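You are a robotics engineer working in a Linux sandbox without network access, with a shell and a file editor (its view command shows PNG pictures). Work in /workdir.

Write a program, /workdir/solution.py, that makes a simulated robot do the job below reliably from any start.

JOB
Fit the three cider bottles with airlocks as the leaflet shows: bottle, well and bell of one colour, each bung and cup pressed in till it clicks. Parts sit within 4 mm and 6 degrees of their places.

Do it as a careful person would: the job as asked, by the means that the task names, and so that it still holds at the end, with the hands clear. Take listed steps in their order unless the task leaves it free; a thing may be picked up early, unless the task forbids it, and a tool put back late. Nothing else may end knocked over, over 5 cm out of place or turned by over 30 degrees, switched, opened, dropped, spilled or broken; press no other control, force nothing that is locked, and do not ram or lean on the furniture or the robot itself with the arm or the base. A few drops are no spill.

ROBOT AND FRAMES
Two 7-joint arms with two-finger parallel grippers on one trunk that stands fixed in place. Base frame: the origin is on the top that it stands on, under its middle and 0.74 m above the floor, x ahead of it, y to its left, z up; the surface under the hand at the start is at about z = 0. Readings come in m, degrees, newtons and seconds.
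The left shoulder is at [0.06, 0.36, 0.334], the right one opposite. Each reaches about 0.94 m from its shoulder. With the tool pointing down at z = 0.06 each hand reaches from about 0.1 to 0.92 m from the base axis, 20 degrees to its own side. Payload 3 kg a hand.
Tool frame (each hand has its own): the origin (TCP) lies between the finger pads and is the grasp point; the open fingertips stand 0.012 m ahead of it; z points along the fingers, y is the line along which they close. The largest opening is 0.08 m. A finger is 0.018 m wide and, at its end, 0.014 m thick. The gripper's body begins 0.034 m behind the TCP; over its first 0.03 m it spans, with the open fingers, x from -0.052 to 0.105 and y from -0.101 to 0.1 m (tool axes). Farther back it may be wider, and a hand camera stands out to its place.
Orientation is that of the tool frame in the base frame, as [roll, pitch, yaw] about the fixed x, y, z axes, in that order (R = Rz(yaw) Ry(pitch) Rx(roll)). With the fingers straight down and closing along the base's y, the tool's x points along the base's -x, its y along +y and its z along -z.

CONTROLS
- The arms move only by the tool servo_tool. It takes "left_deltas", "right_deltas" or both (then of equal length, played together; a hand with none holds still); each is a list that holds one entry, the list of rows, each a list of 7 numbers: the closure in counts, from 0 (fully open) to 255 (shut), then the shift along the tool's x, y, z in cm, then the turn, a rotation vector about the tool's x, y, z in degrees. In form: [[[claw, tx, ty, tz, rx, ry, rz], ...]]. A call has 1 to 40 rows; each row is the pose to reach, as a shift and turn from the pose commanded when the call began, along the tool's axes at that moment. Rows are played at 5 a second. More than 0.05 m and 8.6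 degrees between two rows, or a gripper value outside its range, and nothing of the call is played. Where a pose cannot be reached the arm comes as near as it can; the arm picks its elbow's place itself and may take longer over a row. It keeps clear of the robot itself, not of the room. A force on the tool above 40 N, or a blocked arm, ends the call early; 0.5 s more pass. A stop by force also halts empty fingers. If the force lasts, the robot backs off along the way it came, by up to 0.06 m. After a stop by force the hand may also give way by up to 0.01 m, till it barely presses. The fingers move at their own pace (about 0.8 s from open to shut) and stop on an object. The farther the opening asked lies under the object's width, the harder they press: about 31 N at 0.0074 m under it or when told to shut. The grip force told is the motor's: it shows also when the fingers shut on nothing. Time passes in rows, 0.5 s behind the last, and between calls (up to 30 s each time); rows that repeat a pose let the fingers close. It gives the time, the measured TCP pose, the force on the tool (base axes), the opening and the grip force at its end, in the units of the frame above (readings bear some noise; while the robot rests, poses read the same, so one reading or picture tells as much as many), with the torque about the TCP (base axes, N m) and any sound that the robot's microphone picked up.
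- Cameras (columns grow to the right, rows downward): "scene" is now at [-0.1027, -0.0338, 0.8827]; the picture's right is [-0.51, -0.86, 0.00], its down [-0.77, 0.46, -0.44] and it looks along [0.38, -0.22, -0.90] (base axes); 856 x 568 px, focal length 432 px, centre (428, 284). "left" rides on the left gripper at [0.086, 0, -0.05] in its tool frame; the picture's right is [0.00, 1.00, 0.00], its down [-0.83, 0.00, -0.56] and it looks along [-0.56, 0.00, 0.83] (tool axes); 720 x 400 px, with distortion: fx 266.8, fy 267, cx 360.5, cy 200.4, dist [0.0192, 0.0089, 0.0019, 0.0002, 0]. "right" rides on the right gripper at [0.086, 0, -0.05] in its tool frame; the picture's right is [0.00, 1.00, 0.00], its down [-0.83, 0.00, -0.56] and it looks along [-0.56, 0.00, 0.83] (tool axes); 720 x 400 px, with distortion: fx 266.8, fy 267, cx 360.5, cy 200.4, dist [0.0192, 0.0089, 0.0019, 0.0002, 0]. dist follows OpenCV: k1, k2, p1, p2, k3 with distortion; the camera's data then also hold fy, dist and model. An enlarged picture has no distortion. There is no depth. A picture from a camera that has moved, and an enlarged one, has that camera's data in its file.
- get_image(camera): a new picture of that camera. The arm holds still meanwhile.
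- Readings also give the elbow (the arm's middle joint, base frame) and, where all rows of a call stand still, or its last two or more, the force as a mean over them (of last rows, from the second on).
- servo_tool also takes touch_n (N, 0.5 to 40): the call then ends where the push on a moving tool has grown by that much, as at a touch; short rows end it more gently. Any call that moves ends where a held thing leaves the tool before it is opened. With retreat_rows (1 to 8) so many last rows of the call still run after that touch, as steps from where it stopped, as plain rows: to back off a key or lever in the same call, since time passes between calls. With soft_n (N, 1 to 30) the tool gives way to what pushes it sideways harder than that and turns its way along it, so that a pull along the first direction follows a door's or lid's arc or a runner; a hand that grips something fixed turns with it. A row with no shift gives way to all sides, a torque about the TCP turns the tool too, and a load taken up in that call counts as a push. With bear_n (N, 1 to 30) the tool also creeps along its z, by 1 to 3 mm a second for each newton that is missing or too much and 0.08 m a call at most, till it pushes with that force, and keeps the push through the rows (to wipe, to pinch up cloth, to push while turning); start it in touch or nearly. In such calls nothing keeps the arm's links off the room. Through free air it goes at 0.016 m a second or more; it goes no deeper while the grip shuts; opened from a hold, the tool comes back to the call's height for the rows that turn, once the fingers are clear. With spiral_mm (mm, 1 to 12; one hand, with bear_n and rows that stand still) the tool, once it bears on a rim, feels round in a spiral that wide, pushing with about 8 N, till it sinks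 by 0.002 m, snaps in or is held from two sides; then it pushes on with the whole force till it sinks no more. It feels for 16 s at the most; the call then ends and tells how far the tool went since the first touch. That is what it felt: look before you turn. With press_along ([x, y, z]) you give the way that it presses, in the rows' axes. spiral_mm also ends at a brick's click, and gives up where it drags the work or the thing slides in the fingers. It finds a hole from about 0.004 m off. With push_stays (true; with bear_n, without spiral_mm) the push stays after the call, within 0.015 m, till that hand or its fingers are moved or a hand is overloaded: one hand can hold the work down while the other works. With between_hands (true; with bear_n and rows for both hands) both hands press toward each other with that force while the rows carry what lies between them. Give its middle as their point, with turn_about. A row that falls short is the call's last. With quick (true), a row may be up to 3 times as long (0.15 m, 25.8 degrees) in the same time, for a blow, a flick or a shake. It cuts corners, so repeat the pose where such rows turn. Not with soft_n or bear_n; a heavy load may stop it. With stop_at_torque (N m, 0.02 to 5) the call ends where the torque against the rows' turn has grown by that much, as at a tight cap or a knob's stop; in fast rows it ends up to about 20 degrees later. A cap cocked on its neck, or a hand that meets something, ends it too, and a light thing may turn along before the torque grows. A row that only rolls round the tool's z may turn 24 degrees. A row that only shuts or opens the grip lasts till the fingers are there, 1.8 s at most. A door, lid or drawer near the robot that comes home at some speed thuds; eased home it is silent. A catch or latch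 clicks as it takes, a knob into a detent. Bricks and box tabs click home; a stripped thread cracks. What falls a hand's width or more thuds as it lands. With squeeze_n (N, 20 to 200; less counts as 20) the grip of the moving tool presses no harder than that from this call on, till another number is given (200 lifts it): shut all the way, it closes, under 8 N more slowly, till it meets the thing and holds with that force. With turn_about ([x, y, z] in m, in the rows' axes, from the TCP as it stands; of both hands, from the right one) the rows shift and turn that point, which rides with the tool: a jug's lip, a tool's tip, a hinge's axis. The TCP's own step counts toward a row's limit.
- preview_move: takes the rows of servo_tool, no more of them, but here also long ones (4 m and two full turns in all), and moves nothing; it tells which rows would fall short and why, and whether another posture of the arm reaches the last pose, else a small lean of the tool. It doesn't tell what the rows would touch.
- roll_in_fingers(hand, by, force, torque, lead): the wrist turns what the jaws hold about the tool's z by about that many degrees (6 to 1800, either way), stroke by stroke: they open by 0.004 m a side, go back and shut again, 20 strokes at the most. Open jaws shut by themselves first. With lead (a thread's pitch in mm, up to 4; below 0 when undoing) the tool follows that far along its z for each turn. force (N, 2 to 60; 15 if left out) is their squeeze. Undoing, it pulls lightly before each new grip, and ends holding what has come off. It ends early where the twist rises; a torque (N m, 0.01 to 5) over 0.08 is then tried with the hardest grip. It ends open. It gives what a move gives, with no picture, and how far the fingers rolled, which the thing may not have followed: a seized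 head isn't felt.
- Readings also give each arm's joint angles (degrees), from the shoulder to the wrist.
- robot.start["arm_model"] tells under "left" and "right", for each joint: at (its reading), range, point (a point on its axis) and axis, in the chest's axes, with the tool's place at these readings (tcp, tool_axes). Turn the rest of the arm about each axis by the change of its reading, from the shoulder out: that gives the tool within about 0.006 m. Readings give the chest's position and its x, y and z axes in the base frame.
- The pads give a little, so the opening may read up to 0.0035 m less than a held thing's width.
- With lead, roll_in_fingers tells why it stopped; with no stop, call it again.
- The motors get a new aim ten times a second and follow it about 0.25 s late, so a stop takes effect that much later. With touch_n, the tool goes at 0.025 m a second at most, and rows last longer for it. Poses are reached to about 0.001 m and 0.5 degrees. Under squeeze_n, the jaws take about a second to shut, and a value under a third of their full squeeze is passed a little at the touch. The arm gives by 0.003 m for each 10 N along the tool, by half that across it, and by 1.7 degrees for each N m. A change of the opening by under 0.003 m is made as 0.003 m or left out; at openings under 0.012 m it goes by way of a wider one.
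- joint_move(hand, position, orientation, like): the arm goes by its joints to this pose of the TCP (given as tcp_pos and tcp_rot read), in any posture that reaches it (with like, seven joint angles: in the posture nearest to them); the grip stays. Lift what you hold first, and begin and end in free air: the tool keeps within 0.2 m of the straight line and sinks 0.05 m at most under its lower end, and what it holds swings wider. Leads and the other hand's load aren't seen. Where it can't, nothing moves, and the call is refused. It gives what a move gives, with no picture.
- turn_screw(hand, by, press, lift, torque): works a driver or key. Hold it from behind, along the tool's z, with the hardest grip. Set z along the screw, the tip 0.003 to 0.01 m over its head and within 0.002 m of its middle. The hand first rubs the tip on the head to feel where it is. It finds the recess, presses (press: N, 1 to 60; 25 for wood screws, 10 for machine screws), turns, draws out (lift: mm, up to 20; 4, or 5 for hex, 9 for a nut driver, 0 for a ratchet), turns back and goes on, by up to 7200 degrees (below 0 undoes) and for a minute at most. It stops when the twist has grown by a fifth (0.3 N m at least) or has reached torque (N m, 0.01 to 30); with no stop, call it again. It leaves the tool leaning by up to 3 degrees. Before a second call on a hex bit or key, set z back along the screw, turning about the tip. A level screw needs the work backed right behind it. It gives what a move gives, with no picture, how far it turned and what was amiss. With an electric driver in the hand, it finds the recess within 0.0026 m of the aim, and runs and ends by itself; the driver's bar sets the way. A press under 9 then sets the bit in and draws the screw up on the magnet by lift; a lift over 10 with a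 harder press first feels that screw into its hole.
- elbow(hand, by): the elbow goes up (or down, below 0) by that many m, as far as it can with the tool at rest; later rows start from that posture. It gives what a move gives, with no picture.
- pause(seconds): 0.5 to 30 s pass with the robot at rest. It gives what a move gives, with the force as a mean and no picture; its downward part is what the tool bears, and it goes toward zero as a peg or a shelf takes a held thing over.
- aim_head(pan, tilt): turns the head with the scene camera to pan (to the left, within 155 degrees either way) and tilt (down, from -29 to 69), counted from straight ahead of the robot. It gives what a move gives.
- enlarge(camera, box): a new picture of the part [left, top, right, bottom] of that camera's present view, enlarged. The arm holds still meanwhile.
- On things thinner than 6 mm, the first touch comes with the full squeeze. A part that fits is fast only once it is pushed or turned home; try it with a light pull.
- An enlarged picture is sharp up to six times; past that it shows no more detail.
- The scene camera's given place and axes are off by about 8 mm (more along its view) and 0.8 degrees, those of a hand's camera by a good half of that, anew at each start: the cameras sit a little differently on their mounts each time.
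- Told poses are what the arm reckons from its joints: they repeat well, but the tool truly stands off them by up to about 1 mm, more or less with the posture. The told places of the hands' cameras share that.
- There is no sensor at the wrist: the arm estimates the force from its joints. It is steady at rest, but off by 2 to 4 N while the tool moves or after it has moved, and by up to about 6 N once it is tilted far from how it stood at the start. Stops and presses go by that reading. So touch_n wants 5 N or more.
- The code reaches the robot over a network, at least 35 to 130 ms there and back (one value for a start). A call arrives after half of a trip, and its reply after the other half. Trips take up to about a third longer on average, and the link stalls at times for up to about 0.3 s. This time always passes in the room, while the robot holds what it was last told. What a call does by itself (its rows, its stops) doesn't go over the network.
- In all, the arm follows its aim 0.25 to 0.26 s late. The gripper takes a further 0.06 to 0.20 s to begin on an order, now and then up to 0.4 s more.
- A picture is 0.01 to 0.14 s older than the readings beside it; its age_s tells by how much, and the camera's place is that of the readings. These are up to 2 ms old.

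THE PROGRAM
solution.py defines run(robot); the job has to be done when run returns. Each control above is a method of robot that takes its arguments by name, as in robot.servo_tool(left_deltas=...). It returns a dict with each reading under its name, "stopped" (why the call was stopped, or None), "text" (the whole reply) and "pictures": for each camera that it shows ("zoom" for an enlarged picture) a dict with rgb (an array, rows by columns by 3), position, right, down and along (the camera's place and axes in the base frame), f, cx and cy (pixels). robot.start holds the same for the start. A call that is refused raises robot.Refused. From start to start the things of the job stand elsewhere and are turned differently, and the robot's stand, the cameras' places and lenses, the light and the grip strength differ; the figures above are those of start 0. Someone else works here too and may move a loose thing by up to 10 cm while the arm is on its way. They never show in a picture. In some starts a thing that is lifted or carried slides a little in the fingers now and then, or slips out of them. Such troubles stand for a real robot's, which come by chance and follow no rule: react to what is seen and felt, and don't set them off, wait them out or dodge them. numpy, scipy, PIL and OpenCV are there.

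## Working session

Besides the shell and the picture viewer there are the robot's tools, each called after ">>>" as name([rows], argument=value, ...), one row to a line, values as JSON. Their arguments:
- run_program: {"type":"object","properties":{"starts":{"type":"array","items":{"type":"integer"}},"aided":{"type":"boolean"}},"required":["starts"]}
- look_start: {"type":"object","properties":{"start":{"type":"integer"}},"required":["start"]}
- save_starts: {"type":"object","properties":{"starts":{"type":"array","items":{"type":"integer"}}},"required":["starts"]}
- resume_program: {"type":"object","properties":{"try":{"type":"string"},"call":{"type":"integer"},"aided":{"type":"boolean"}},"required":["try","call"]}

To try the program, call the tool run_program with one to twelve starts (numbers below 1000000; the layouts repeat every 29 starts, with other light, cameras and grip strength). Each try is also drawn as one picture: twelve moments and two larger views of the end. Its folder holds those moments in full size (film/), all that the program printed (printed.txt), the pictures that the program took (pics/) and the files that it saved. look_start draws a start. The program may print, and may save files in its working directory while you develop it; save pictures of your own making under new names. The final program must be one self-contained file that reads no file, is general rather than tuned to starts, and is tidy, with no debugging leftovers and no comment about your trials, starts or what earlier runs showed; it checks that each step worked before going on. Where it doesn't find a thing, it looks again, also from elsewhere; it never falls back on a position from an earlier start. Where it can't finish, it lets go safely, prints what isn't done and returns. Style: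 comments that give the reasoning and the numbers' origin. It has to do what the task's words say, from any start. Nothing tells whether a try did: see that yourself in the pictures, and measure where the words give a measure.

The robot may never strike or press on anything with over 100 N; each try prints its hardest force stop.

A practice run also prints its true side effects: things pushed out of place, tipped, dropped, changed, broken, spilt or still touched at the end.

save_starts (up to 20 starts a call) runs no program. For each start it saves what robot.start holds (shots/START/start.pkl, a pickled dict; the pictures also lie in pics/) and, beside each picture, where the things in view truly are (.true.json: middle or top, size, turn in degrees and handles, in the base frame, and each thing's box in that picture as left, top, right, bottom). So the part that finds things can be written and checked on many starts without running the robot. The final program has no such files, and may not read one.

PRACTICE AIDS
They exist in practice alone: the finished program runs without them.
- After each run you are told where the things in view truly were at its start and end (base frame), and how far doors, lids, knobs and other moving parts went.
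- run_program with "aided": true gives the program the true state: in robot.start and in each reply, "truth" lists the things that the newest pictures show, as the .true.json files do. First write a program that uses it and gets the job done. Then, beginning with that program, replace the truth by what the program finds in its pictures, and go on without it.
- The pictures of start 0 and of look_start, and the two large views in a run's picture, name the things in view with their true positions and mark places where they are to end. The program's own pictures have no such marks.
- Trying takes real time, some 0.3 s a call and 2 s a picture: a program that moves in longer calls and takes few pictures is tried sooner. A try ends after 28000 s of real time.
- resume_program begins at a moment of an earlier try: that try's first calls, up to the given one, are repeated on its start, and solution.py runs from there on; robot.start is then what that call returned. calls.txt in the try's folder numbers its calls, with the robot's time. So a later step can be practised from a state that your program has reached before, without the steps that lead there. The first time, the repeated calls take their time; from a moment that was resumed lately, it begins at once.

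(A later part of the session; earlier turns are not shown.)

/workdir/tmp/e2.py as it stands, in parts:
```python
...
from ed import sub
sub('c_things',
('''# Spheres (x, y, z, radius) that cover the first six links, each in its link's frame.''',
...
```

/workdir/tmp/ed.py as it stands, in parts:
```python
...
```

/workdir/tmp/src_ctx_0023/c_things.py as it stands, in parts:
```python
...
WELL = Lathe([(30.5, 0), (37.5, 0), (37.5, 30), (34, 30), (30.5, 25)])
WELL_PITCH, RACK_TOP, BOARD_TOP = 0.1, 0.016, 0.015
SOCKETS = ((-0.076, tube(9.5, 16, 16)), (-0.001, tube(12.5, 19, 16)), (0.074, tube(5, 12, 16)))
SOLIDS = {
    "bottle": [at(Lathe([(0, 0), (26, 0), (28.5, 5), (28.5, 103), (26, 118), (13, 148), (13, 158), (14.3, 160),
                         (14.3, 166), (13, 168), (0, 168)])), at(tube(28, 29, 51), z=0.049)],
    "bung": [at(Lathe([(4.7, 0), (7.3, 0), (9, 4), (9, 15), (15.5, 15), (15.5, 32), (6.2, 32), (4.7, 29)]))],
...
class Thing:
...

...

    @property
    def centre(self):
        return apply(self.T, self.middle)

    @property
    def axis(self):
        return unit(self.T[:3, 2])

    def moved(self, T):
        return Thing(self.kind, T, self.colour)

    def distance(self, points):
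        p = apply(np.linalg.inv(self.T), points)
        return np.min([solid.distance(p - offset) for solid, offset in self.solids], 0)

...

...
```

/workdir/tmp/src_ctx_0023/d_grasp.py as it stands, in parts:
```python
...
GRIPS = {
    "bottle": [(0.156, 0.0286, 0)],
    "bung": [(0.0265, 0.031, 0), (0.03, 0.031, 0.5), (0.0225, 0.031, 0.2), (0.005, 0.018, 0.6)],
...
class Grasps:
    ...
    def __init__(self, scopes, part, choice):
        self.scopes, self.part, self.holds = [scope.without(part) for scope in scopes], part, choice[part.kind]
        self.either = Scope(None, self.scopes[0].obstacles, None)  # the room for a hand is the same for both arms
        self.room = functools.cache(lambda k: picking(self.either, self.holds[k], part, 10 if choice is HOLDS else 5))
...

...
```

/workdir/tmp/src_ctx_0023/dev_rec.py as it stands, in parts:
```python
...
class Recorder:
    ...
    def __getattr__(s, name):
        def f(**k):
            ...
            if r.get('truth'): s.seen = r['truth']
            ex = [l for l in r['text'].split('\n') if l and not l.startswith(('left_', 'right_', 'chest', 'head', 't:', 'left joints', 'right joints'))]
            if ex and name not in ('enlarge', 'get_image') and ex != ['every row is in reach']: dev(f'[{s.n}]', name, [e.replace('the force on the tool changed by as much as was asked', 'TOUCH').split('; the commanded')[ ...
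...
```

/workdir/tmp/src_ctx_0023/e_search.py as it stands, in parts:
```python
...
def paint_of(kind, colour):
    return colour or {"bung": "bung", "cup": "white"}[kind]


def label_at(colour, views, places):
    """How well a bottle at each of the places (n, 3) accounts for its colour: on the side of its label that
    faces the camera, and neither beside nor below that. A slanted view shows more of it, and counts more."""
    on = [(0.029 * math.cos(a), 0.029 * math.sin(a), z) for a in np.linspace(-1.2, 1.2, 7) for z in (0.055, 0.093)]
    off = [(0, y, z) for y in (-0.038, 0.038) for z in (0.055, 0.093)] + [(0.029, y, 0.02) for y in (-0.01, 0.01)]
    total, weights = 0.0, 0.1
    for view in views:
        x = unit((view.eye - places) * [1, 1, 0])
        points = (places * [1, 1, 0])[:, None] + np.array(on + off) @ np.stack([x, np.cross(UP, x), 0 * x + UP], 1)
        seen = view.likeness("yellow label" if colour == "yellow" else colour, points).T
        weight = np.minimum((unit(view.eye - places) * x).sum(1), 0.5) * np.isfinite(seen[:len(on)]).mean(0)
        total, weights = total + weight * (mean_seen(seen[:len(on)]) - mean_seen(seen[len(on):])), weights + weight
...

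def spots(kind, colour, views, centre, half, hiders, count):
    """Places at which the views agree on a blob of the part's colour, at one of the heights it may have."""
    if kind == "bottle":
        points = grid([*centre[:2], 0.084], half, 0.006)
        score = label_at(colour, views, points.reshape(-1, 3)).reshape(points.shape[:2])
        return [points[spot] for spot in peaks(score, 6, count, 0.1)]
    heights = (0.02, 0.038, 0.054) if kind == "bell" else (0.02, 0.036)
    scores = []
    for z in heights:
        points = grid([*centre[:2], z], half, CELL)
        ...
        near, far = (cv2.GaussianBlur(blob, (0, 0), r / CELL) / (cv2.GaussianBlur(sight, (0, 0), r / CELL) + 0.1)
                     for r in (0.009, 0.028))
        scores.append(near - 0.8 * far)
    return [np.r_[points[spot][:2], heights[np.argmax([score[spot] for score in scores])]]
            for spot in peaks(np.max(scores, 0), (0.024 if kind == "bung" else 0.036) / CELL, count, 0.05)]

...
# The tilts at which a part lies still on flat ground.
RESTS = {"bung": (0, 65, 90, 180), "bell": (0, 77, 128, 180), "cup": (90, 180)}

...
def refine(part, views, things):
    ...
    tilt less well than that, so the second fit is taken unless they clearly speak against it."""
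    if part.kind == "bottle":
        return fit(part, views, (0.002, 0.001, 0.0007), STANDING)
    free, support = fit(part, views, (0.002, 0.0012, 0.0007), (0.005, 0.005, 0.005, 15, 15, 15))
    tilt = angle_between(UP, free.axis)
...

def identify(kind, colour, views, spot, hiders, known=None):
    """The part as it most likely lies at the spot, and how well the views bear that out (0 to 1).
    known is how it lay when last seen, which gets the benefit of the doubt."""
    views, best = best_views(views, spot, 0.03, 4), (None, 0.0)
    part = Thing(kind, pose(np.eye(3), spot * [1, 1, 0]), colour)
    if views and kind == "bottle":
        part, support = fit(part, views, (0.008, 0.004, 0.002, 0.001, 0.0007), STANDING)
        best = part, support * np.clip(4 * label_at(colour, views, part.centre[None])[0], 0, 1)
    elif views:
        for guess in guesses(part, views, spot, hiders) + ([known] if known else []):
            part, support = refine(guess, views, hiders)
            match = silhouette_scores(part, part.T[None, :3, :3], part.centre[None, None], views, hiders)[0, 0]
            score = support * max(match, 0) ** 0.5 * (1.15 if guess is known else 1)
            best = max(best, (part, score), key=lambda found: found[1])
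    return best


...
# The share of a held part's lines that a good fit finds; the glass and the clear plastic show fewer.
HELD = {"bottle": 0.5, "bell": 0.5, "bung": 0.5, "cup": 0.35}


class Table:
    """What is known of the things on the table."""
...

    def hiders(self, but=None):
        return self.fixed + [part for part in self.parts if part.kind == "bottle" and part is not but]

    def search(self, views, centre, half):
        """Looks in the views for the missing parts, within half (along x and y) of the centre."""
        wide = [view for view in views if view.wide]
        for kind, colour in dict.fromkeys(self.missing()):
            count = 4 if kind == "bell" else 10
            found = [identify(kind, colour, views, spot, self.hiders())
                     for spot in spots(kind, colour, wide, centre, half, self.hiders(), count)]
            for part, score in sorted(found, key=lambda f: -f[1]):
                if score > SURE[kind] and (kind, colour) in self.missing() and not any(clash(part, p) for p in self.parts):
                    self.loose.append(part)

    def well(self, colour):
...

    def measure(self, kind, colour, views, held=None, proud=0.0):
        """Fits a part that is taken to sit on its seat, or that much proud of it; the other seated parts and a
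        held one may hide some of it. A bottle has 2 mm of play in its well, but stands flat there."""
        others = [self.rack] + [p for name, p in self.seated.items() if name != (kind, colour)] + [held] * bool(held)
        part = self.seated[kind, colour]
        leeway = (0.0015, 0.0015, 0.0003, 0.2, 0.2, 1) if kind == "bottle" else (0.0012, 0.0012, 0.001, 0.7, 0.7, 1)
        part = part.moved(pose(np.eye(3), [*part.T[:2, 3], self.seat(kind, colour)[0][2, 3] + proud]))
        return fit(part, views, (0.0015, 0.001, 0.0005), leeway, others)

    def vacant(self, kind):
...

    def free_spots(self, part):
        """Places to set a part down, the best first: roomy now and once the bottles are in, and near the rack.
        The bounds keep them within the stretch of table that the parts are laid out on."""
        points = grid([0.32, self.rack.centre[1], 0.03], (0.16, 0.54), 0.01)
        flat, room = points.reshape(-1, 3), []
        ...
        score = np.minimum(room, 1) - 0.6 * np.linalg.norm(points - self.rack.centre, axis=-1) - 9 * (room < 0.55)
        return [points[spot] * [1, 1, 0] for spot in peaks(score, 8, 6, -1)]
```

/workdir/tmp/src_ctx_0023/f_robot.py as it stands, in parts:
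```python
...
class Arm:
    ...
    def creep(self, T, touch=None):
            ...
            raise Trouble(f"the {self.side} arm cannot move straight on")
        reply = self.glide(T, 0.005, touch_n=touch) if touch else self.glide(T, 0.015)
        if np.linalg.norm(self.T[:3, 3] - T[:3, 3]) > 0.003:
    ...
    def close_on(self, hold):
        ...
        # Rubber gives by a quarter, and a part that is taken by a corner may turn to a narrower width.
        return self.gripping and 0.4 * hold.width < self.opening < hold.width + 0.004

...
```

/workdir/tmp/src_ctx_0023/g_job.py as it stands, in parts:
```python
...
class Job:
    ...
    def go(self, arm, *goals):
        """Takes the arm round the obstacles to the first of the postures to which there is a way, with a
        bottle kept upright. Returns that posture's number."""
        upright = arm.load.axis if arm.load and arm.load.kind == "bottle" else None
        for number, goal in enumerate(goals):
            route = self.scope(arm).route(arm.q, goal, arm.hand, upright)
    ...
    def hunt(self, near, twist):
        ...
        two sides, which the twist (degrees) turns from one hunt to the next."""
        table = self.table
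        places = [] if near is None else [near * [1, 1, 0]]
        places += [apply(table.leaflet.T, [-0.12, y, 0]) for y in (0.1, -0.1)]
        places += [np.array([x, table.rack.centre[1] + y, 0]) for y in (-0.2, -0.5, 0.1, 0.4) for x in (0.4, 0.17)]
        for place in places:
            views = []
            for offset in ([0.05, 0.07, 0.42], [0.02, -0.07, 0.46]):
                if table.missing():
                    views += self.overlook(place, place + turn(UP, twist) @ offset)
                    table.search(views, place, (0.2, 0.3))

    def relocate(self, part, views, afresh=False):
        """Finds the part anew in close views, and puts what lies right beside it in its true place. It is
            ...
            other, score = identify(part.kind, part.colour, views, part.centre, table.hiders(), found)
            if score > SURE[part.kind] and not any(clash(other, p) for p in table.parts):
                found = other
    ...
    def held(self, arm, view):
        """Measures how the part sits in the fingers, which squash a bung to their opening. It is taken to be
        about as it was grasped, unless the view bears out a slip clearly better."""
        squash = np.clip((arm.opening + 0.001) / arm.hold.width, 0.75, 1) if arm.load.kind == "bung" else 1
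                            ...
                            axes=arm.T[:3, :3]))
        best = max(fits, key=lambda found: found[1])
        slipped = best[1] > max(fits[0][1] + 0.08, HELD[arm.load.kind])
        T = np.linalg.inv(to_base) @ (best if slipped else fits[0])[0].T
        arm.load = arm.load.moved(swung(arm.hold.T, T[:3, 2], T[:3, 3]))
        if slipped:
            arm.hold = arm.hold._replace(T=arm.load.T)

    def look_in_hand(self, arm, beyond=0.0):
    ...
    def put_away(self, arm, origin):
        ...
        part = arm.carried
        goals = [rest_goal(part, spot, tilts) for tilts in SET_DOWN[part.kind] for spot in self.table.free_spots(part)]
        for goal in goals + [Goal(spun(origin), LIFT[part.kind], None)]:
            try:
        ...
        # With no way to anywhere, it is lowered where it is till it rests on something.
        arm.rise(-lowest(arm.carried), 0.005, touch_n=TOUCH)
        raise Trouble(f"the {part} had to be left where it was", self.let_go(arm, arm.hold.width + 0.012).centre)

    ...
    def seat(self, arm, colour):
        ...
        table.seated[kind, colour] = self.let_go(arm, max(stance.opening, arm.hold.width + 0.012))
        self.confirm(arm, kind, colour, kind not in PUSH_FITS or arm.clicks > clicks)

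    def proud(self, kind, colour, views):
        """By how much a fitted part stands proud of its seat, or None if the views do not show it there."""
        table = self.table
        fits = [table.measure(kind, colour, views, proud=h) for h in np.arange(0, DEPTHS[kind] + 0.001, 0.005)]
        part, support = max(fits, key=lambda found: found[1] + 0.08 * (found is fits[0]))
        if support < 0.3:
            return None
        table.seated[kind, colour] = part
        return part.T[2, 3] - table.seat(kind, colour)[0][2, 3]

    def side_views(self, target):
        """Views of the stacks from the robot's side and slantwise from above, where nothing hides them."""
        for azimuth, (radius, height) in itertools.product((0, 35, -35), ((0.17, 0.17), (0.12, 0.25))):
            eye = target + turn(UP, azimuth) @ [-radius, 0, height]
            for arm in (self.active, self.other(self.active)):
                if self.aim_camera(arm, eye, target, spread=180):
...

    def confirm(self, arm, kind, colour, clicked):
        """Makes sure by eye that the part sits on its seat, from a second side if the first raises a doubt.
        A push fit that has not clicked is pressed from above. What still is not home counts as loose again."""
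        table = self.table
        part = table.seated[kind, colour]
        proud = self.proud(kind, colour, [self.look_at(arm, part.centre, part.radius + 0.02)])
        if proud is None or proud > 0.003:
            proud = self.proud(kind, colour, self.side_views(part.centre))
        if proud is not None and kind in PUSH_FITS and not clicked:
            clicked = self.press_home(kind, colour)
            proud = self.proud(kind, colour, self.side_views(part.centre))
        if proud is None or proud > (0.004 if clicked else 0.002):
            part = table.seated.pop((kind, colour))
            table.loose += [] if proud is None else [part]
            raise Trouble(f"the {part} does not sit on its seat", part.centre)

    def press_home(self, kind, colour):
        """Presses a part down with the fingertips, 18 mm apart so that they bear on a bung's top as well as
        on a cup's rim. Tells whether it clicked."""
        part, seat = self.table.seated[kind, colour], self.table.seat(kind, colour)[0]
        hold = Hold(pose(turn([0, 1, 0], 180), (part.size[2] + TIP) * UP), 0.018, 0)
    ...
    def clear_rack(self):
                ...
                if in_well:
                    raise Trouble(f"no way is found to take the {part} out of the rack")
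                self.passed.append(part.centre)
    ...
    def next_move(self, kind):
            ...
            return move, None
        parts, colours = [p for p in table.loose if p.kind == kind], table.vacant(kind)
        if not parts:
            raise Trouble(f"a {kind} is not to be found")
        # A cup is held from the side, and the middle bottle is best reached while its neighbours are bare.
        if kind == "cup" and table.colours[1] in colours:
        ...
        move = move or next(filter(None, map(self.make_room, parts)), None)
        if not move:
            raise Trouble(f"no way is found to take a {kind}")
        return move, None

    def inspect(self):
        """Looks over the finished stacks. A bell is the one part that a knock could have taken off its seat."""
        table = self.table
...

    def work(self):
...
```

```bash
cd /workdir; cat > tmp/e1.py <<'EOF'
import sys; sys.path.insert(0,'/workdir/tmp')
from ed import sub
sub('c_things',
('''    def moved(self, T):
        return Thing(self.kind, T, self.colour)
''','''    @property
    def toppled(self):
        return self.kind == "bottle" and angle_between(self.axis, UP) > 10

    def moved(self, T):
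        return Thing(self.kind, T, self.colour)
'''),
('''(14.3, 166), (13, 168), (0, 168)])), at(tube(28, 29, 51), z=0.049)],''','''(14.3, 166), (13, 168), (0, 168)])), at(tube(28, 29, 51), z=LABEL - 0.0255)],'''),
('''WELL_PITCH, RACK_TOP, BOARD_TOP = 0.1, 0.016, 0.015
''','''WELL_PITCH, RACK_TOP, BOARD_TOP = 0.1, 0.016, 0.015
LABEL = 0.0745  # the height of the middle of a bottle's label
'''))
sub('d_grasp',
('''    "bottle": [(0.156, 0.0286, 0)],''','''    "bottle": [(0.156, 0.0286, 0), (0.085, 0.058, 3), (0.07, 0.058, 3), (0.097, 0.058, 3.3), (0.055, 0.058, 3.3)],'''),
('''        self.scopes, self.part, self.holds = [scope.without(part) for scope in scopes], part, choice[part.kind]
''','''        self.scopes, self.part = [scope.without(part) for scope in scopes], part
        # Taken by its neck, a toppled bottle would swing round in the fingers.
        self.holds = [hold for hold in choice[part.kind] if hold.width > 0.05 or not part.toppled]
'''))
sub('e_search',
('''    return colour or {"bung": "bung", "cup": "white"}[kind]
''','''    if (kind, colour) == ("bottle", "yellow"):
        return "yellow label"
    return colour or {"bung": "bung", "cup": "white"}[kind]
'''),
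('''def label_at(colour, views, places):
    """How well a bottle at each of the places (n, 3) accounts for its colour: on the side of its label that
    faces the camera, and neither beside nor below that. A slanted view shows more of it, and counts more."""
    on = [(0.029 * math.cos(a), 0.029 * math.sin(a), z) for a in np.linspace(-1.2, 1.2, 7) for z in (0.055, 0.093)]
    off = [(0, y, z) for y in (-0.038, 0.038) for z in (0.055, 0.093)] + [(0.029, y, 0.02) for y in (-0.01, 0.01)]
    total, weights = 0.0, 0.1
    for view in views:
        x = unit((view.eye - places) * [1, 1, 0])
        points = (places * [1, 1, 0])[:, None] + np.array(on + off) @ np.stack([x, np.cross(UP, x), 0 * x + UP], 1)
        seen = view.likeness("yellow label" if colour == "yellow" else colour, points).T
''','''def label_at(colour, views, places, axis=UP):
    """How well a bottle's label at each of the places (n, 3) accounts for its colour: on the side that faces
    the camera, and neither beside nor below that. A view from the side shows more of it, and counts more."""
    on = [(0.029 * math.cos(a), 0.029 * math.sin(a), z) for a in np.linspace(-1.2, 1.2, 7) for z in (-0.019, 0.019)]
    off = [(0, y, z) for y in (-0.038, 0.038) for z in (-0.019, 0.019)] + [(0.029, y, -0.055) for y in (-0.01, 0.01)]
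    total, weights = 0.0, 0.1
    for view in views:
        y = unit(np.cross(axis, view.eye - places))
        x = np.cross(y, axis)
        points = places[:, None] + np.array(on + off) @ np.stack([x, y, 0 * x + axis], 1)
        seen = view.likeness(paint_of("bottle", colour), points).T
'''),
('''def spots(kind, colour, views, centre, half, hiders, count):
    """Places at which the views agree on a blob of the part's colour, at one of the heights it may have."""
    if kind == "bottle":
        points = grid([*centre[:2], 0.084], half, 0.006)
        score = label_at(colour, views, points.reshape(-1, 3)).reshape(points.shape[:2])
        return [points[spot] for spot in peaks(score, 6, count, 0.1)]
    heights = (0.02, 0.038, 0.054) if kind == "bell" else (0.02, 0.036)
    scores = []
''','''def label_spots(colour, views, centre, half):
    """Places at which the views agree on the label of a standing bottle."""
    points = grid([*centre[:2], LABEL], half, 0.006)
    score = label_at(colour, views, points.reshape(-1, 3)).reshape(points.shape[:2])
    return [points[spot] for spot in peaks(score, 6, 10, 0.1)]


# How a part, or a toppled bottle's label, shows as a blob: the heights that it may have, its radius, how far
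# apart two of them lie at least, and how many are worth a closer look.
BLOBS = {"bottle": ((0.045, 0.065), 0.018, 0.05, 2), "bung": ((0.02, 0.036), 0.009, 0.024, 10),
         "cup": ((0.02, 0.036), 0.009, 0.036, 10), "bell": ((0.02, 0.038, 0.054), 0.009, 0.036, 4)}


def spots(kind, colour, views, centre, half, hiders):
    """Places at which the views agree on a blob of the part's colour."""
    (heights, radius, apart, count), scores = BLOBS[kind], []
'''),
('''                     for r in (0.009, 0.028))''','''                     for r in (radius, 3.1 * radius))'''),
('''peaks(np.max(scores, 0), (0.024 if kind == "bung" else 0.036) / CELL, count, 0.05)]''','''peaks(np.max(scores, 0), apart / CELL, count, 0.05)]'''),
('''RESTS = {"bung"''','''RESTS = {"bottle": (0, 90), "bung"'''),
('''    if part.kind == "bottle":
        return fit(part, views, (0.002, 0.001, 0.0007), STANDING)
''','''    if part.kind == "bottle" and not part.toppled:
        return fit(part, views, (0.002, 0.001, 0.0007), STANDING)
'''),
('''def identify(kind, colour, views, spot, hiders, known=None):
    """The part as it most likely lies at the spot, and how well the views bear that out (0 to 1).
    known is how it lay when last seen, which gets the benefit of the doubt."""
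    views, best = best_views(views, spot, 0.03, 4), (None, 0.0)
    part = Thing(kind, pose(np.eye(3), spot * [1, 1, 0]), colour)
    if views and kind == "bottle":
        part, support = fit(part, views, (0.008, 0.004, 0.002, 0.001, 0.0007), STANDING)
        best = part, support * np.clip(4 * label_at(colour, views, part.centre[None])[0], 0, 1)
    elif views:
        for guess in guesses(part, views, spot, hiders) + ([known] if known else []):
            part, support = refine(guess, views, hiders)
            match = silhouette_scores(part, part.T[None, :3, :3], part.centre[None, None], views, hiders)[0, 0]
            score = support * max(match, 0) ** 0.5 * (1.15 if guess is known else 1)
            best = max(best, (part, score), key=lambda found: found[1])
    return best
''','''def standing(bottle, views, spot, hiders):
    """The one guess for a bottle that stands at the spot."""
    return [fit(bottle, views, (0.008, 0.004), STANDING)[0]]


def fallen(bottle, views, spot, hiders):
    """The few likeliest ways in which a bottle may lie, or lean on something, with its label at the spot."""
    found = []
    for R in TURNS[(AXES[:, 2] < 0.9) & (AXES[:, 2] > -0.4)]:
        guess = bottle.moved(pose(R, spot - LABEL * R[:, 2]))
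        guess = guess.moved(shifted(guess.T, (0.004 - lowest(guess)) * UP))
        found.append(fit(guess, views[:2], (0.006, 0.003), (0.01, 0.01, 0.006, 8, 8, 8)))
    return [guess for guess, _ in sorted(found, key=lambda f: -f[1])[:5] if guess.toppled]


def colour_match(part, views, hiders):
    """How well the part accounts for the colours in the views, from 0 to 1."""
    if part.kind == "bottle":
        return np.clip(4 * label_at(part.colour, views, apply(part.T, [LABEL * UP]), part.axis)[0], 0, 1)
    return max(silhouette_scores(part, part.T[None, :3, :3], part.centre[None, None], views, hiders)[0, 0], 0) ** 0.5


def identify(kind, colour, views, spot, hiders, known=None, guesser=None):
    """The part as it most likely lies at the spot, and how well the views bear that out (0 to 1).
    known is how it lay when last seen, which gets the benefit of the doubt."""
    views, best = best_views(views, spot, 0.03, 4), (None, 0.0)
    part, guesser = Thing(kind, pose(np.eye(3), spot * [1, 1, 0]), colour), guesser or GUESSERS[kind]
    for guess in guesser(part, views, spot, hiders) + [known] * bool(known) if views else ():
        part, support = refine(guess, views, hiders)
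        score = support * colour_match(part, views, hiders) * (1.15 if guess is known else 1)
        best = max(best, (part, score), key=lambda found: found[1])
    return best


GUESSERS = {"bottle": standing, "bung": guesses, "cup": guesses, "bell": guesses}
'''),
('''HELD = {"bottle": 0.5, "bell": 0.5, "bung": 0.5, "cup": 0.35}
''','''HELD = {"bottle": 0.5, "bell": 0.5, "bung": 0.5, "cup": 0.35}
# The share that tells a part on its seat from what the stack's other lines give by chance.
PRESENT = {"bottle": 0.42, "bell": 0.55, "bung": 0.55, "cup": 0.55}
'''),
('''    def search(self, views, centre, half):
        """Looks in the views for the missing parts, within half (along x and y) of the centre."""
        wide = [view for view in views if view.wide]
        for kind, colour in dict.fromkeys(self.missing()):
            count = 4 if kind == "bell" else 10
            found = [identify(kind, colour, views, spot, self.hiders())
                     for spot in spots(kind, colour, wide, centre, half, self.hiders(), count)]
            for part, score in sorted(found, key=lambda f: -f[1]):
                if score > SURE[kind] and (kind, colour) in self.missing() and not any(clash(part, p) for p in self.parts):
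                    self.loose.append(part)
''','''    def admits(self, part):
        """Whether there is room for the part where it seems to be. A well can pass for the label of a bottle,
        but that bottle would stand in the wood."""
        skin = apply(part.T, SKINS[part.kind])
        sunk = part.kind == "bottle" and any((thing.distance(skin) < -0.003).mean() > 0.02 for thing in self.fixed[:3])
        return not sunk and not any(clash(part, other) for other in self.parts)

    def search(self, views, centre, half, upset=False):
        """Looks in the views for the missing parts, within half (along x and y) of the centre; with upset, for
        toppled bottles too."""
        wide = [view for view in views if view.wide]
        for kind, colour in dict.fromkeys(self.missing()):
            hiders, found = self.hiders(), []
            if kind == "bottle":
                found += [identify(kind, colour, views, spot, hiders) for spot in label_spots(colour, wide, centre, half)]
            if kind != "bottle" or upset:
                found += [identify(kind, colour, views, spot, hiders, guesser=fallen if kind == "bottle" else None)
                          for spot in spots(kind, colour, wide, centre, half, hiders)]
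            for part, score in sorted(found, key=lambda f: -f[1]):
                if score > SURE[kind] and (kind, colour) in self.missing() and self.admits(part):
                    self.loose.append(part)
'''),
('''    def measure(self, kind, colour, views, held=None, proud=0.0):
        """Fits a part that is taken to sit on its seat, or that much proud of it; the other seated parts and a
        held one may hide some of it. A bottle has 2 mm of play in its well, but stands flat there."""
''','''    def measure(self, kind, colour, views, held=None, foot=None):
        """Fits a part that is taken to sit on its seat, or to have its foot where given; the other seated parts
        and a held one may hide some of it. A bottle has 2 mm of play in its well, but stands flat there."""
'''),
('''        part = part.moved(pose(np.eye(3), [*part.T[:2, 3], self.seat(kind, colour)[0][2, 3] + proud]))
        return fit(part, views, (0.0015, 0.001, 0.0005), leeway, others)
''','''        foot = [*part.T[:2, 3], self.seat(kind, colour)[0][2, 3]] if foot is None else foot
        return fit(part.moved(pose(np.eye(3), foot)), views, (0.0015, 0.001, 0.0005), leeway, others)
'''),
('''    def free_spots(self, part):
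        """Places to set a part down, the best first: roomy now and once the bottles are in, and near the rack.
        The bounds keep them within the stretch of table that the parts are laid out on."""
''','''    def free_spots(self, part, sides=SIDES):
        """Places for those arms to set a part down, the best first: roomy now and once the bottles are in, and
        near the rack. The bounds keep them within the stretch of table that the parts are laid out on."""
'''),
('''        return [points[spot] * [1, 1, 0] for spot in peaks(score, 8, 6, -1)]
''','''        # An arm reaches 0.92 m with its fingers down, and about 0.75 m whichever way they point.
        found = {spot for side in sides
                 for spot in peaks(score - 9 * (np.linalg.norm(points - BASE[side], axis=-1) > 0.75), 8, 5, -1)}
        return [points[spot] * [1, 1, 0] for spot in sorted(found, key=lambda spot: -score[spot])]
'''))
sub('f_robot',
('''self.glide(T, 0.005, touch_n=touch)''','''self.glide(T, 0.003, touch_n=touch)'''),
('''0.4 * hold.width < self.opening''','''0.35 * hold.width < self.opening'''))
sub('g_job',
('''        upright = arm.load.axis if arm.load and arm.load.kind == "bottle" else None
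''','''        upright = arm.load.axis if arm.load and arm.load.kind == "bottle" and not arm.carried.toppled else None
'''),
('''bottle kept upright. Returns''','''bottle that is upright kept so. Returns'''),
('''                    table.search(views, place, (0.2, 0.3))
''','''                    table.search(views, place, (0.2, 0.3), upset=True)
        self.recount()

    def recount(self):
        """A part that is nowhere on the table may have dropped onto its seat."""
        table = self.table
        kind = table.step
        for colour in table.vacant(kind):
            own = None if kind in PUSH_FITS else colour
            if (kind, own) in table.missing():
                table.seated[kind, colour] = Thing(kind, table.seat(kind, colour)[0], own)
                try:
                    self.confirm(kind, colour)
                except Trouble:
                    table.seated.pop((kind, colour), None)
'''),
('''            if score > SURE[part.kind] and not any(clash(other, p) for p in table.parts):''','''            if score > SURE[part.kind] and table.admits(other):'''),
('''        about as it was grasped, unless the view bears out a slip clearly better."""''','''        about as it was grasped, unless the view bears out a slip clearly better: both a greater share of its
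        lines and more of them, since a part that is guessed half out of sight gets a good share cheaply."""'''),
('''        best = max(fits, key=lambda found: found[1])
        slipped = best[1] > max(fits[0][1] + 0.08, HELD[arm.load.kind])
        T = np.linalg.inv(to_base) @ (best if slipped else fits[0])[0].T
        arm.load = arm.load.moved(swung(arm.hold.T, T[:3, 2], T[:3, 3]))
        if slipped:
            arm.hold = arm.hold._replace(T=arm.load.T)
''','''        evidence = [len(Contour(part, view).points) * (1.5 * support - 0.5) for part, support in fits]
        palm, least = apply(arm.T, PALM_BALLS[:, :3]), max(fits[0][1] + 0.08, HELD[arm.load.kind])
        slips = [k for k, (part, support) in enumerate(fits) if support > least and evidence[k] > evidence[0] + 15
                 and (part.distance(palm) - PALM_BALLS[:, 3]).min() > -0.003]
        T = np.linalg.inv(to_base) @ fits[max(slips, key=evidence.__getitem__, default=0)][0].T
        arm.load = arm.load.moved(swung(arm.hold.T, T[:3, 2], T[:3, 3]))
        if slips:
            arm.hold = arm.hold._replace(T=arm.load.T)
'''),
('''        goals = [rest_goal(part, spot, tilts) for tilts in SET_DOWN[part.kind] for spot in self.table.free_spots(part)]
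''','''        free = self.table.free_spots(part, [arm.side])
        goals = [rest_goal(part, spot, tilts) for tilts in SET_DOWN[part.kind] for spot in free]
'''),
('''        arm.rise(-lowest(arm.carried), 0.005, touch_n=TOUCH)
''','''        for drop in np.diff(np.r_[0:lowest(arm.carried):0.1, lowest(arm.carried)]):
            if arm.rise(-drop, 0.003, touch_n=TOUCH)["stopped"]:
                break
'''),
('''        self.confirm(arm, kind, colour, kind not in PUSH_FITS or arm.clicks > clicks)

    def proud(self, kind, colour, views):
        """By how much a fitted part stands proud of its seat, or None if the views do not show it there."""
        table = self.table
        fits = [table.measure(kind, colour, views, proud=h) for h in np.arange(0, DEPTHS[kind] + 0.001, 0.005)]
        part, support = max(fits, key=lambda found: found[1] + 0.08 * (found is fits[0]))
        if support < 0.3:
            return None
        table.seated[kind, colour] = part
        return part.T[2, 3] - table.seat(kind, colour)[0][2, 3]
''','''        part = table.seated[kind, colour]
        self.confirm(kind, colour, [self.look_at(arm, part.centre, part.radius + 0.02)], arm.clicks > clicks)

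    def proud(self, kind, colour, views, clicked=False):
        """By how much a fitted part stands proud of its seat, or None if the views do not show it there. It is
        sought over the seat and where the hand left it. After a click, a fainter picture will do."""
        table = self.table
        seat, left = table.seat(kind, colour)[0][:3, 3], table.seated[kind, colour].T[:3, 3]
        fits = [table.measure(kind, colour, views, foot=[x, y, seat[2] + height]) + (height,)
                for x, y, _ in (seat, left) for height in np.arange(0, DEPTHS[kind] + 0.001, 0.005)]
        part, support, _ = max(fits, key=lambda found: found[1] + 0.08 * (found[2] == 0))
        if support < (0.3 if clicked else PRESENT[kind]):
            return None
        table.seated[kind, colour] = part
        return part.T[2, 3] - seat[2]
'''),
('''    def side_views(self, target):
        """Views of the stacks from the robot's side and slantwise from above, where nothing hides them."""
        for azimuth, (radius, height) in itertools.product((0, 35, -35), ((0.17, 0.17), (0.12, 0.25))):
            eye = target + turn(UP, azimuth) @ [-radius, 0, height]
''','''    def side_views(self, target, bearing=0):
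        """Views of the stacks from the robot's side and slantwise from above, where nothing hides them."""
        for azimuth, (radius, height) in itertools.product((0, 35, -35), ((0.17, 0.17), (0.12, 0.25))):
            eye = target + turn(UP, bearing + azimuth) @ [-radius, 0, height]
'''),
('''    def confirm(self, arm, kind, colour, clicked):
        """Makes sure by eye that the part sits on its seat, from a second side if the first raises a doubt.
        A push fit that has not clicked is pressed from above. What still is not home counts as loose again."""
        table = self.table
        part = table.seated[kind, colour]
        proud = self.proud(kind, colour, [self.look_at(arm, part.centre, part.radius + 0.02)])
        if proud is None or proud > 0.003:
            proud = self.proud(kind, colour, self.side_views(part.centre))
        if proud is not None and kind in PUSH_FITS and not clicked:
            clicked = self.press_home(kind, colour)
            proud = self.proud(kind, colour, self.side_views(part.centre))
        if proud is None or proud > (0.004 if clicked else 0.002):
            part = table.seated.pop((kind, colour))
            table.loose += [] if proud is None else [part]
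            raise Trouble(f"the {part} does not sit on its seat", part.centre)
''','''    def sight(self, kind, colour, views, clicked):
        """What proud tells from the views or, while that raises a doubt, from up to three other sides."""
        readings = [self.proud(kind, colour, views, clicked)] if views else []
        for bearing in (0, 45, -45):
            if not any(proud is not None and proud < 0.003 for proud in readings):
                views = self.side_views(self.table.seated[kind, colour].centre, bearing)
                readings.append(self.proud(kind, colour, views, clicked))
        return min((proud for proud in readings if proud is not None), default=None)

    def confirm(self, kind, colour, views=(), clicked=False):
        """Makes sure by eye that the part sits on its seat. A push fit that has not clicked is pressed from
        above. What still is not home counts as loose again."""
        table = self.table
        proud = self.sight(kind, colour, views, clicked)
        if proud is not None and kind in PUSH_FITS and not clicked:
            clicked = self.press_home(kind, colour)
            proud = self.sight(kind, colour, (), clicked)
        if proud is None or proud > (0.002 if kind in PUSH_FITS and not clicked else 0.004):
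            part = table.seated.pop((kind, colour))
            table.loose += [] if proud is None else [part]
            raise Trouble(f"the {part} does not sit on its seat", part.centre)
'''),
('''        parts, colours = [p for p in table.loose if p.kind == kind], table.vacant(kind)
        if not parts:
            raise Trouble(f"a {kind} is not to be found")
''','''        parts, colours = [p for p in table.loose if p.kind == kind], table.vacant(kind)
        parts = [p for p in parts if p.toppled] or parts  # it may lie in the way of the others
'''),
('''        if not move:
            raise Trouble(f"no way is found to take a {kind}")
        return move, None
''','''        if not move:
            raise self.doubt(parts, f"no way is found to take a {kind}")
        return move, None

    def doubt(self, parts, text):
        """The parts may have been seen wrongly: forgets them, so that they are looked for anew."""
        self.table.loose = [part for part in self.table.loose if part not in parts]
        return Trouble(text, parts[0].centre)
'''),
('''                    raise Trouble(f"no way is found to take the {part} out of the rack")''','''                    raise self.doubt([part], f"no way is found to take the {part} out of the rack")'''),
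('''            proud = self.proud("bell", colour, views)
            if proud is None or proud > 0.003:
                self.confirm(self.active, "bell", colour, True)
''','''            self.confirm("bell", colour, views)
'''),
('''                kind = next((kind for kind in ORDER if self.table.vacant(kind)), None)
                if not kind:
                    return self.inspect()
                missing = self.table.missing()
                if missing != sought or all(part.kind != kind for part in self.table.loose):
                    self.hunt(near, 50 * troubles)
                    sought = self.table.missing()
                self.transfer(*self.next_move(kind))
''','''                table = self.table
                if not table.step:
                    return self.inspect()
                if table.missing() != sought or table.lacking():
                    self.hunt(near, 50 * troubles)
                    sought = table.missing()
                if table.lacking():
                    troubles += 4  # a hunt in vain takes as long as several other mishaps
                    raise Trouble(f"a {table.step} is not to be found", near)
                if table.step:
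                    self.transfer(*self.next_move(table.step))
'''))
sub('e_search',
('''    def hiders(self, but=None):
        return self.fixed + [part for part in self.parts if part.kind == "bottle" and part is not but]
''','''    @property
    def step(self):
        """The kind of part whose turn it is, or None when all are fitted."""
        return next((kind for kind in ORDER if self.vacant(kind)), None)

    def lacking(self):
        """Whether the step cannot go on: none of its parts is in sight, or a bottle may stand unseen in the way."""
        if self.step == "bottle":
            return any(kind == "bottle" for kind, _ in self.missing())
        return self.step and all(part.kind != self.step for part in self.loose)

    def hiders(self):
        return self.fixed + [part for part in self.parts if part.kind == "bottle"]
'''))
EOF
python3 tmp/e1.py && grep -n "hiders(" src/*.py | grep -v "hiders()" ; cat > src/dev_main.py <<'EOF'


def _truth(rec, part):
    ts = [t for t in (getattr(rec, 'seen', None) or []) if part.kind in t['name'] and (not part.colour or part.colour in t['name'])]
    if not ts:
        return ''
    t = min(ts, key=lambda t: np.linalg.norm(np.array(t.get('middle', t.get('centre'))) - part.centre))
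    c = np.array(t.get('middle', t.get('centre')))
    return f"err {np.round((part.centre - c) * 1000, 1)} tilt {angle_between(part.axis, UP):.1f}/{t.get('tilt')}"


_job = []
def _snap(tag):
    if len(_job) == 1: _job.append(open('snap.pkl', 'wb'))
    if _job: snapshot(_job[0], _job[0].robot.n, tag, _job[1])


def _wrap(name, after, snap=False):
    f = getattr(Job, name)
    def g(self, *a, **k):
        if snap: _snap(name)
        r = f(self, *a, **k)
        dev(f'[{self.robot.n}] t={self.arms["left"].readings["t"]:.0f}', name, after(self, r, *a))
        return r
    setattr(Job, name, g)


def _sup(s, arm, v): return fit(arm.carried, [v], (0.0005,), (1e-5,) * 6)[1]
def _slant(T): return round(math.degrees(math.atan2(T[0, 2], -T[2, 2])))
def _height(T): return round(1000 * apply(np.linalg.inv(T), PAD * UP)[2], 1)
_wrap('survey', lambda s, r: [(str(p), np.round(p.centre, 3).tolist(), round(angle_between(p.axis, UP))) for p in s.table.loose])
_wrap('hunt', lambda s, r, *a: f'missing {s.table.missing()} cpu {time.process_time():.0f}', True)
_wrap('relocate', lambda s, r, p, v, *a: f'{r} {_truth(s.robot, r)} sup {fit(r, v, (0.0007,), (1e-5,) * 6)[1]:.2f}', True)
_wrap('held', lambda s, r, arm, v: f'{"SLIP " * (arm.hold.T is arm.load.T)}sup {_sup(s, arm, v):.2f} slant {_slant(arm.load.T)} h {_height(arm.load.T)} y {arm.load.T[1, 3] * 1000:.1f}/{arm.load.T[1, 2]:.2f} w {arm.opening:.4f} g {arm.read("grip_force")} {_truth(s.robot, arm.carried)}', True)
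_wrap('proud', lambda s, r, kind, colour, v, *a: f'{kind} {colour} {None if r is None else round(r * 1000, 1)} sup {s.table.measure(kind, colour, v)[1]:.2f} {_truth(s.robot, s.table.seated[kind, colour])}', True)
_wrap('enter', lambda s, r, arm, T: f'{r} short {np.round((arm.T[:3, 3] - T[:3, 3]) * 1000, 1)} F {arm.force}')
_wrap('press_home', lambda s, r, *a: r)
_wrap('line_up', lambda s, r, arm, c: (lambda b: b and f'base {_truth(s.robot, b)}')(s.table.seat(arm.load.kind, c)[1]))
_press = Arm.press
def _pr(self, force, floor):
    n = self.robot.n; _press(self, force, floor)
    dev(f'[{self.robot.n}] press {force} steps {self.robot.n - n} above floor {(self.T[2, 3] - floor) * 1000:.1f} F {self.force}')
Arm.press = _pr
_transfer = Job.transfer
def _tr(self, move, colour=None):
    _snap('move')
    dev(f'[{self.robot.n}] MOVE {move.part} at {np.round(move.part.centre, 3)} tilt {angle_between(move.part.axis, UP):.0f} -> {colour or np.round(move.place.T[:3, 3], 3)} {move.side} cost {move.cost:.1f} slant {_slant(move.pick.hold.T)} h {_height(move.pick.hold.T)} cpu {time.process_time():.0f}')
    return _transfer(self, move, colour)
Job.transfer = _tr


_init = Trouble.__init__
def _ti(self, text, near=None):
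    _init(self, text, near)
    if _dev: dev('TROUBLE', text, near); _snap(text)
Trouble.__init__ = _ti


def run(robot):
    _job[:] = [Job(Recorder(robot))]
    _job[0].run()
EOF
sed -i "s/'t:', 'left joints'/'t:', 'stops so far', 'left joints'/" src/dev_rec.py
cat > build.sh <<'EOF'
#!/bin/sh
cd /workdir
cat src/a_head.py src/b_kin.py src/c_things.py src/d_plan.py src/d_grasp.py src/e_vision.py src/e_search.py src/f_robot.py src/g_job.py > tmp/kin.py
cat tmp/kin.py src/dev_rec.py src/dev_snap.py > solution.py
for m in "$@"; do cat src/$m.py >> solution.py; done
EOF
./build.sh dev_main; cd tmp; python3 -c "import kin as K; print({k:len(v) for k,v in K.HOLDS.items()},{k:len(v) for k,v in K.ALL_HOLDS.items()})"
```

```text
src/e_search.py:317:    def hiders(self):
{'bottle': 40, 'bung': 124, 'cup': 219, 'bell': 102} {'bottle': 268, 'bung': 1445, 'cup': 1710, 'bell': 962}
```

```bash
cd /workdir; cat > tmp/e2.py <<'EOF'
import sys; sys.path.insert(0,'/workdir/tmp')
from ed import sub
sub('c_things',('''DEPTHS = {''','''PUSH_FITS = ("bung", "cup")  # these click home, and have no colour
DEPTHS = {'''))
sub('e_search',('''    def hiders(self):
''','''    def suspects(self):
        """By the colour of the well: the missing parts of this step, on the seats that they may have dropped onto."""
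        kind = self.step
        parts = {colour: Thing(kind, self.seat(kind, colour)[0], None if kind in PUSH_FITS else colour)
                 for colour in (self.vacant(kind) if kind else ())}
        return {colour: part for colour, part in parts.items() if (kind, part.colour) in self.missing()}

    def hiders(self):
'''))
sub('g_job',('''PUSH_FITS = ("bung", "cup")
''',''),
('''        things = table.fixed + table.parts if table else FEET
        if not table or any(kind == "bottle" for kind, _ in table.missing()) and not arm.load:
            things = things + [UNSEEN]
''','''        things = table.fixed + table.parts if table else [*FEET, UNSEEN]
        if table and not arm.load:
            things += list(table.suspects().values()) + [UNSEEN] * (table.step == "bottle" and table.lacking())
'''),
('''        table = self.table
        kind = table.step
        for colour in table.vacant(kind):
            own = None if kind in PUSH_FITS else colour
            if (kind, own) in table.missing():
                table.seated[kind, colour] = Thing(kind, table.seat(kind, colour)[0], own)
                try:
                    self.confirm(kind, colour)
                except Trouble:
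                    table.seated.pop((kind, colour), None)
''','''        for colour, part in self.table.suspects().items():
            if colour in self.table.suspects():
                self.table.seated[part.kind, colour] = part
                with contextlib.suppress(Trouble):
                    self.confirm(part.kind, colour)
'''),
('''        table = self.table
        proud = self.sight(kind, colour, views, clicked)
        if proud is not None and kind in PUSH_FITS and not clicked:
            clicked = self.press_home(kind, colour)
            proud = self.sight(kind, colour, (), clicked)
        if proud is None or proud > (0.002 if kind in PUSH_FITS and not clicked else 0.004):
            part = table.seated.pop((kind, colour))
            table.loose += [] if proud is None else [part]
            raise Trouble(f"the {part} does not sit on its seat", part.centre)
''','''        table, proud, home = self.table, None, False
        try:
            proud = self.sight(kind, colour, views, clicked)
            if proud is not None and kind in PUSH_FITS and not clicked:
                proud, clicked = None, self.press_home(kind, colour)
                proud = self.sight(kind, colour, (), clicked)
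            home = proud is not None and proud < (0.002 if kind in PUSH_FITS and not clicked else 0.004)
        finally:
            part = table.seated[kind, colour]
            if not home:
                del table.seated[kind, colour]
                table.loose += [] if proud is None else [part]
        if not home:
            raise Trouble(f"the {part} does not sit on its seat", part.centre)
'''),
('''        raise Trouble("the stacks cannot be looked at")
''','''        return []
'''),
('''        arm.press(PRESS, floor)
        arm.rise(BACK)
        return arm.clicks > clicks
''','''        arm.press(PRESS, floor)
        felt = arm.T[2, 3] > floor + 0.0005
        arm.rise(BACK)
        if not felt and arm.clicks == clicks:
            raise Trouble(f"no {kind} is felt on its seat", part.centre)
        return arm.clicks > clicks
'''))
sub('a_head',('import copy\n','import contextlib\nimport copy\n'))
EOF
python3 tmp/e2.py; ./build.sh dev_main; cat > tmp/w1.py <<'EOF'
import sys,time; sys.path.insert(0,'/workdir/tmp')
import kin as K, state, numpy as np
from kin import *
np.set_printoptions(precision=3,suppress=True)
run='026_start294'; j=state.load(run,353,K); t=j.table
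print(t.missing())
V=state.views(run,j,K,354,700); print([(v.n,v.wide,v.eye.round(2).tolist()) for v in V if v.wide])
G=[v for v in V if v.n<392]
for lo,hi in eval(sys.argv[1]):
    G=[v for v in V if lo<=v.n<=hi]; wide=[v for v in G if v.wide]; t0=time.time()
    for s in spots('bottle','yellow',wide,np.array([.414,.045,0]),(.2,.3),t.hiders()):
        p,sc=identify('bottle','yellow',G,s,t.hiders(),guesser=fallen)
        print(lo,'blob',s,p and p.centre,p and p.axis,round(sc,2),p and t.admits(p),round(time.time()-t0))
    for s in label_spots('yellow',wide,np.array([.414,.045,0]),(.2,.3)):
        p,sc=identify('bottle','yellow',G,s,t.hiders())
        if sc>.3: print(lo,'stand',s,p.centre,round(sc,2),t.admits(p))
EOF
export OMP_NUM_THREADS=1 OPENBLAS_NUM_THREADS=1; python3 tmp/w1.py "[(354,359)]"
```

```text
snapshot 353 the yellow bottle has slipped from the fingers
[('bottle', 'yellow')]
[(358, True, [0.39, -0.04, 0.42]), (382, True, [0.29, -0.12, 0.29]), (385, True, [0.29, -0.11, 0.27]), (412, True, [0.33, -0.17, 0.41]), (416, True, [0.21, -0.09, 0.45]), (421, True, [0.52, -0.06, 0.42]), (426, True, [0.4, 0.01, 0.46]), (431, True, [0.55, -0.26, 0.42]), (435, True, [0.43, -0.18, 0.46]), (439, True, [0.45, -0.38, 0.41]), (443, True, [0.32, -0.3, 0.45]), (447, True, [0.21, -0.37, 0.41]), (451, True, [0.09, -0.3, 0.45]), (459, True, [0.45, -0.67, 0.41]), (464, True, [0.32, -0.6, 0.45]), (468, True, [0.21, -0.67, 0.41]), (472, True, [0.09, -0.6, 0.45]), (481, True, [0.45, -0.07, 0.41]), (485, True, [0.32, 0.0, 0.45]), (489, True, [0.21, -0.07, 0.41]), (514, True, [0.35, -0.11, 0.42]), (526, True, [0.34, -0.04, 0.42]), (541, True, [0.28, -0.18, 0.45]), (547, True, [0.53, 0.07, 0.42]), (551, True, [0.48, -0.06, 0.46]), (555, True, [0.56, -0.12, 0.42]), (560, True, [0.51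, -0.26, 0.46]), (563, True, [0.46, -0.24, 0.42]), (567, True, [0.4, -0.37, 0.45]), (571, True, [0.23, -0.24, 0.42]), (594, True, [0.26, -0.03, 0.42]), (604, True, [0.2, -0.04, 0.42]), (608, True, [0.34, -0.07, 0.46]), (612, True, [0.41, 0.06, 0.43]), (616, True, [0.55, 0.03, 0.47]), (620, True, [0.43, -0.14, 0.43]), (637, True, [0.57, -0.17, 0.46]), (643, True, [0.33, -0.25, 0.41]), (648, True, [0.47, -0.28, 0.46]), (654, True, [0.1, -0.25, 0.42]), (658, True, [0.24, -0.28, 0.46]), (663, True, [0.33, -0.55, 0.42]), (668, True, [0.47, -0.58, 0.46]), (674, True, [0.1, -0.55, 0.41]), (678, True, [0.24, -0.58, 0.45]), (687, True, [0.33, 0.05, 0.42])]
354 blob [0.458 0.033 0.045] [0.452 0.033 0.04 ] [-0.838  0.157 -0.522] 0.44 True 1
354 blob [ 0.432 -0.083  0.045] [ 0.431 -0.092  0.084] [-0.    -0.001  1.   ] 0.17 False 2
354 stand [ 0.282 -0.093  0.074] [ 0.286 -0.091  0.084] 0.51 False
354 stand [0.54  0.033 0.074] [0.532 0.025 0.084] 0.32 False
```

```bash
cd /workdir; cat tmp/mont.py; export OMP_NUM_THREADS=1; python3 tmp/w1.py "[(421,427),(481,486),(547,552),(612,617)]" | tail -n +4; python3 tmp/u2.py 026_start294 358 359 x; cp tmp/m.jpg tmp/m1.jpg; python3 tmp/u2.py 026_start294 421 427 x
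```

```text
import cv2,numpy as np,sys,os
def mont(ims,cols=2,w=720,h=400,out='/workdir/tmp/m.jpg',labels=None):
    if os.path.exists(out): os.remove(out)
    T=[]
    for k,im in enumerate(ims):
        s=min(w/im.shape[1],h/im.shape[0]); r=cv2.resize(im,(int(im.shape[1]*s),int(im.shape[0]*s)),interpolation=cv2.INTER_AREA if s<1 else cv2.INTER_CUBIC)
        t=np.zeros((h,w,3),np.uint8); t[:r.shape[0],:r.shape[1]]=r[:h,:w]
        if labels: cv2.putText(t,str(labels[k]),(4,16),0,0.5,(0,0,0),3); cv2.putText(t,str(labels[k]),(4,16),0,0.5,(0,255,255),1)
        T.append(t)
    while len(T)%cols: T.append(np.zeros((h,w,3),np.uint8))
    cv2.imwrite(out,np.vstack([np.hstack(T[i:i+cols]) for i in range(0,len(T),cols)]),[1,90])
if __name__=='__main__':
    cols,w,h=map(int,sys.argv[1:4]); f=sys.argv[4:]
    mont([cv2.imread(x) for x in f],cols,w,h,labels=[os.path.basename(x)[:-4] for x in f])
421 blob [0.448 0.031 0.045] [0.452 0.032 0.034] [-0.841  0.153 -0.519] 0.45 True 3
421 blob [ 0.434 -0.083  0.045] [ 0.439 -0.093  0.091] [ 0.322 -0.12   0.939] 0.2 False 5
421 stand [ 0.282 -0.093  0.074] [ 0.281 -0.098  0.084] 0.4 False
481 blob [0.454 0.031 0.045] [0.467 0.029 0.047] [ 0.656 -0.197  0.728] 0.45 True 2
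481 blob [ 0.432 -0.083  0.045] [ 0.411 -0.081  0.02 ] [-0.965  0.008  0.263] 0.14 False 4
481 stand [0.54  0.021 0.074] [0.531 0.023 0.084] 0.35 False
481 stand [ 0.294 -0.099  0.074] [ 0.296 -0.094  0.084] 0.42 False
547 blob [0.448 0.033 0.045] [0.453 0.032 0.034] [-0.83   0.148 -0.537] 0.46 True 2
547 blob [ 0.434 -0.083  0.045] [ 0.428 -0.077  0.084] [-0.  0.  1.] 0.21 False 5
612 blob [0.448 0.037 0.045] [0.453 0.033 0.033] [-0.831  0.137 -0.539] 0.43 True 2
612 blob [ 0.434 -0.079  0.045] [ 0.441 -0.076  0.093] [0.325 0.322 0.889] 0.21 False 5
[358, 359]
[421, 422, 426, 427]
```

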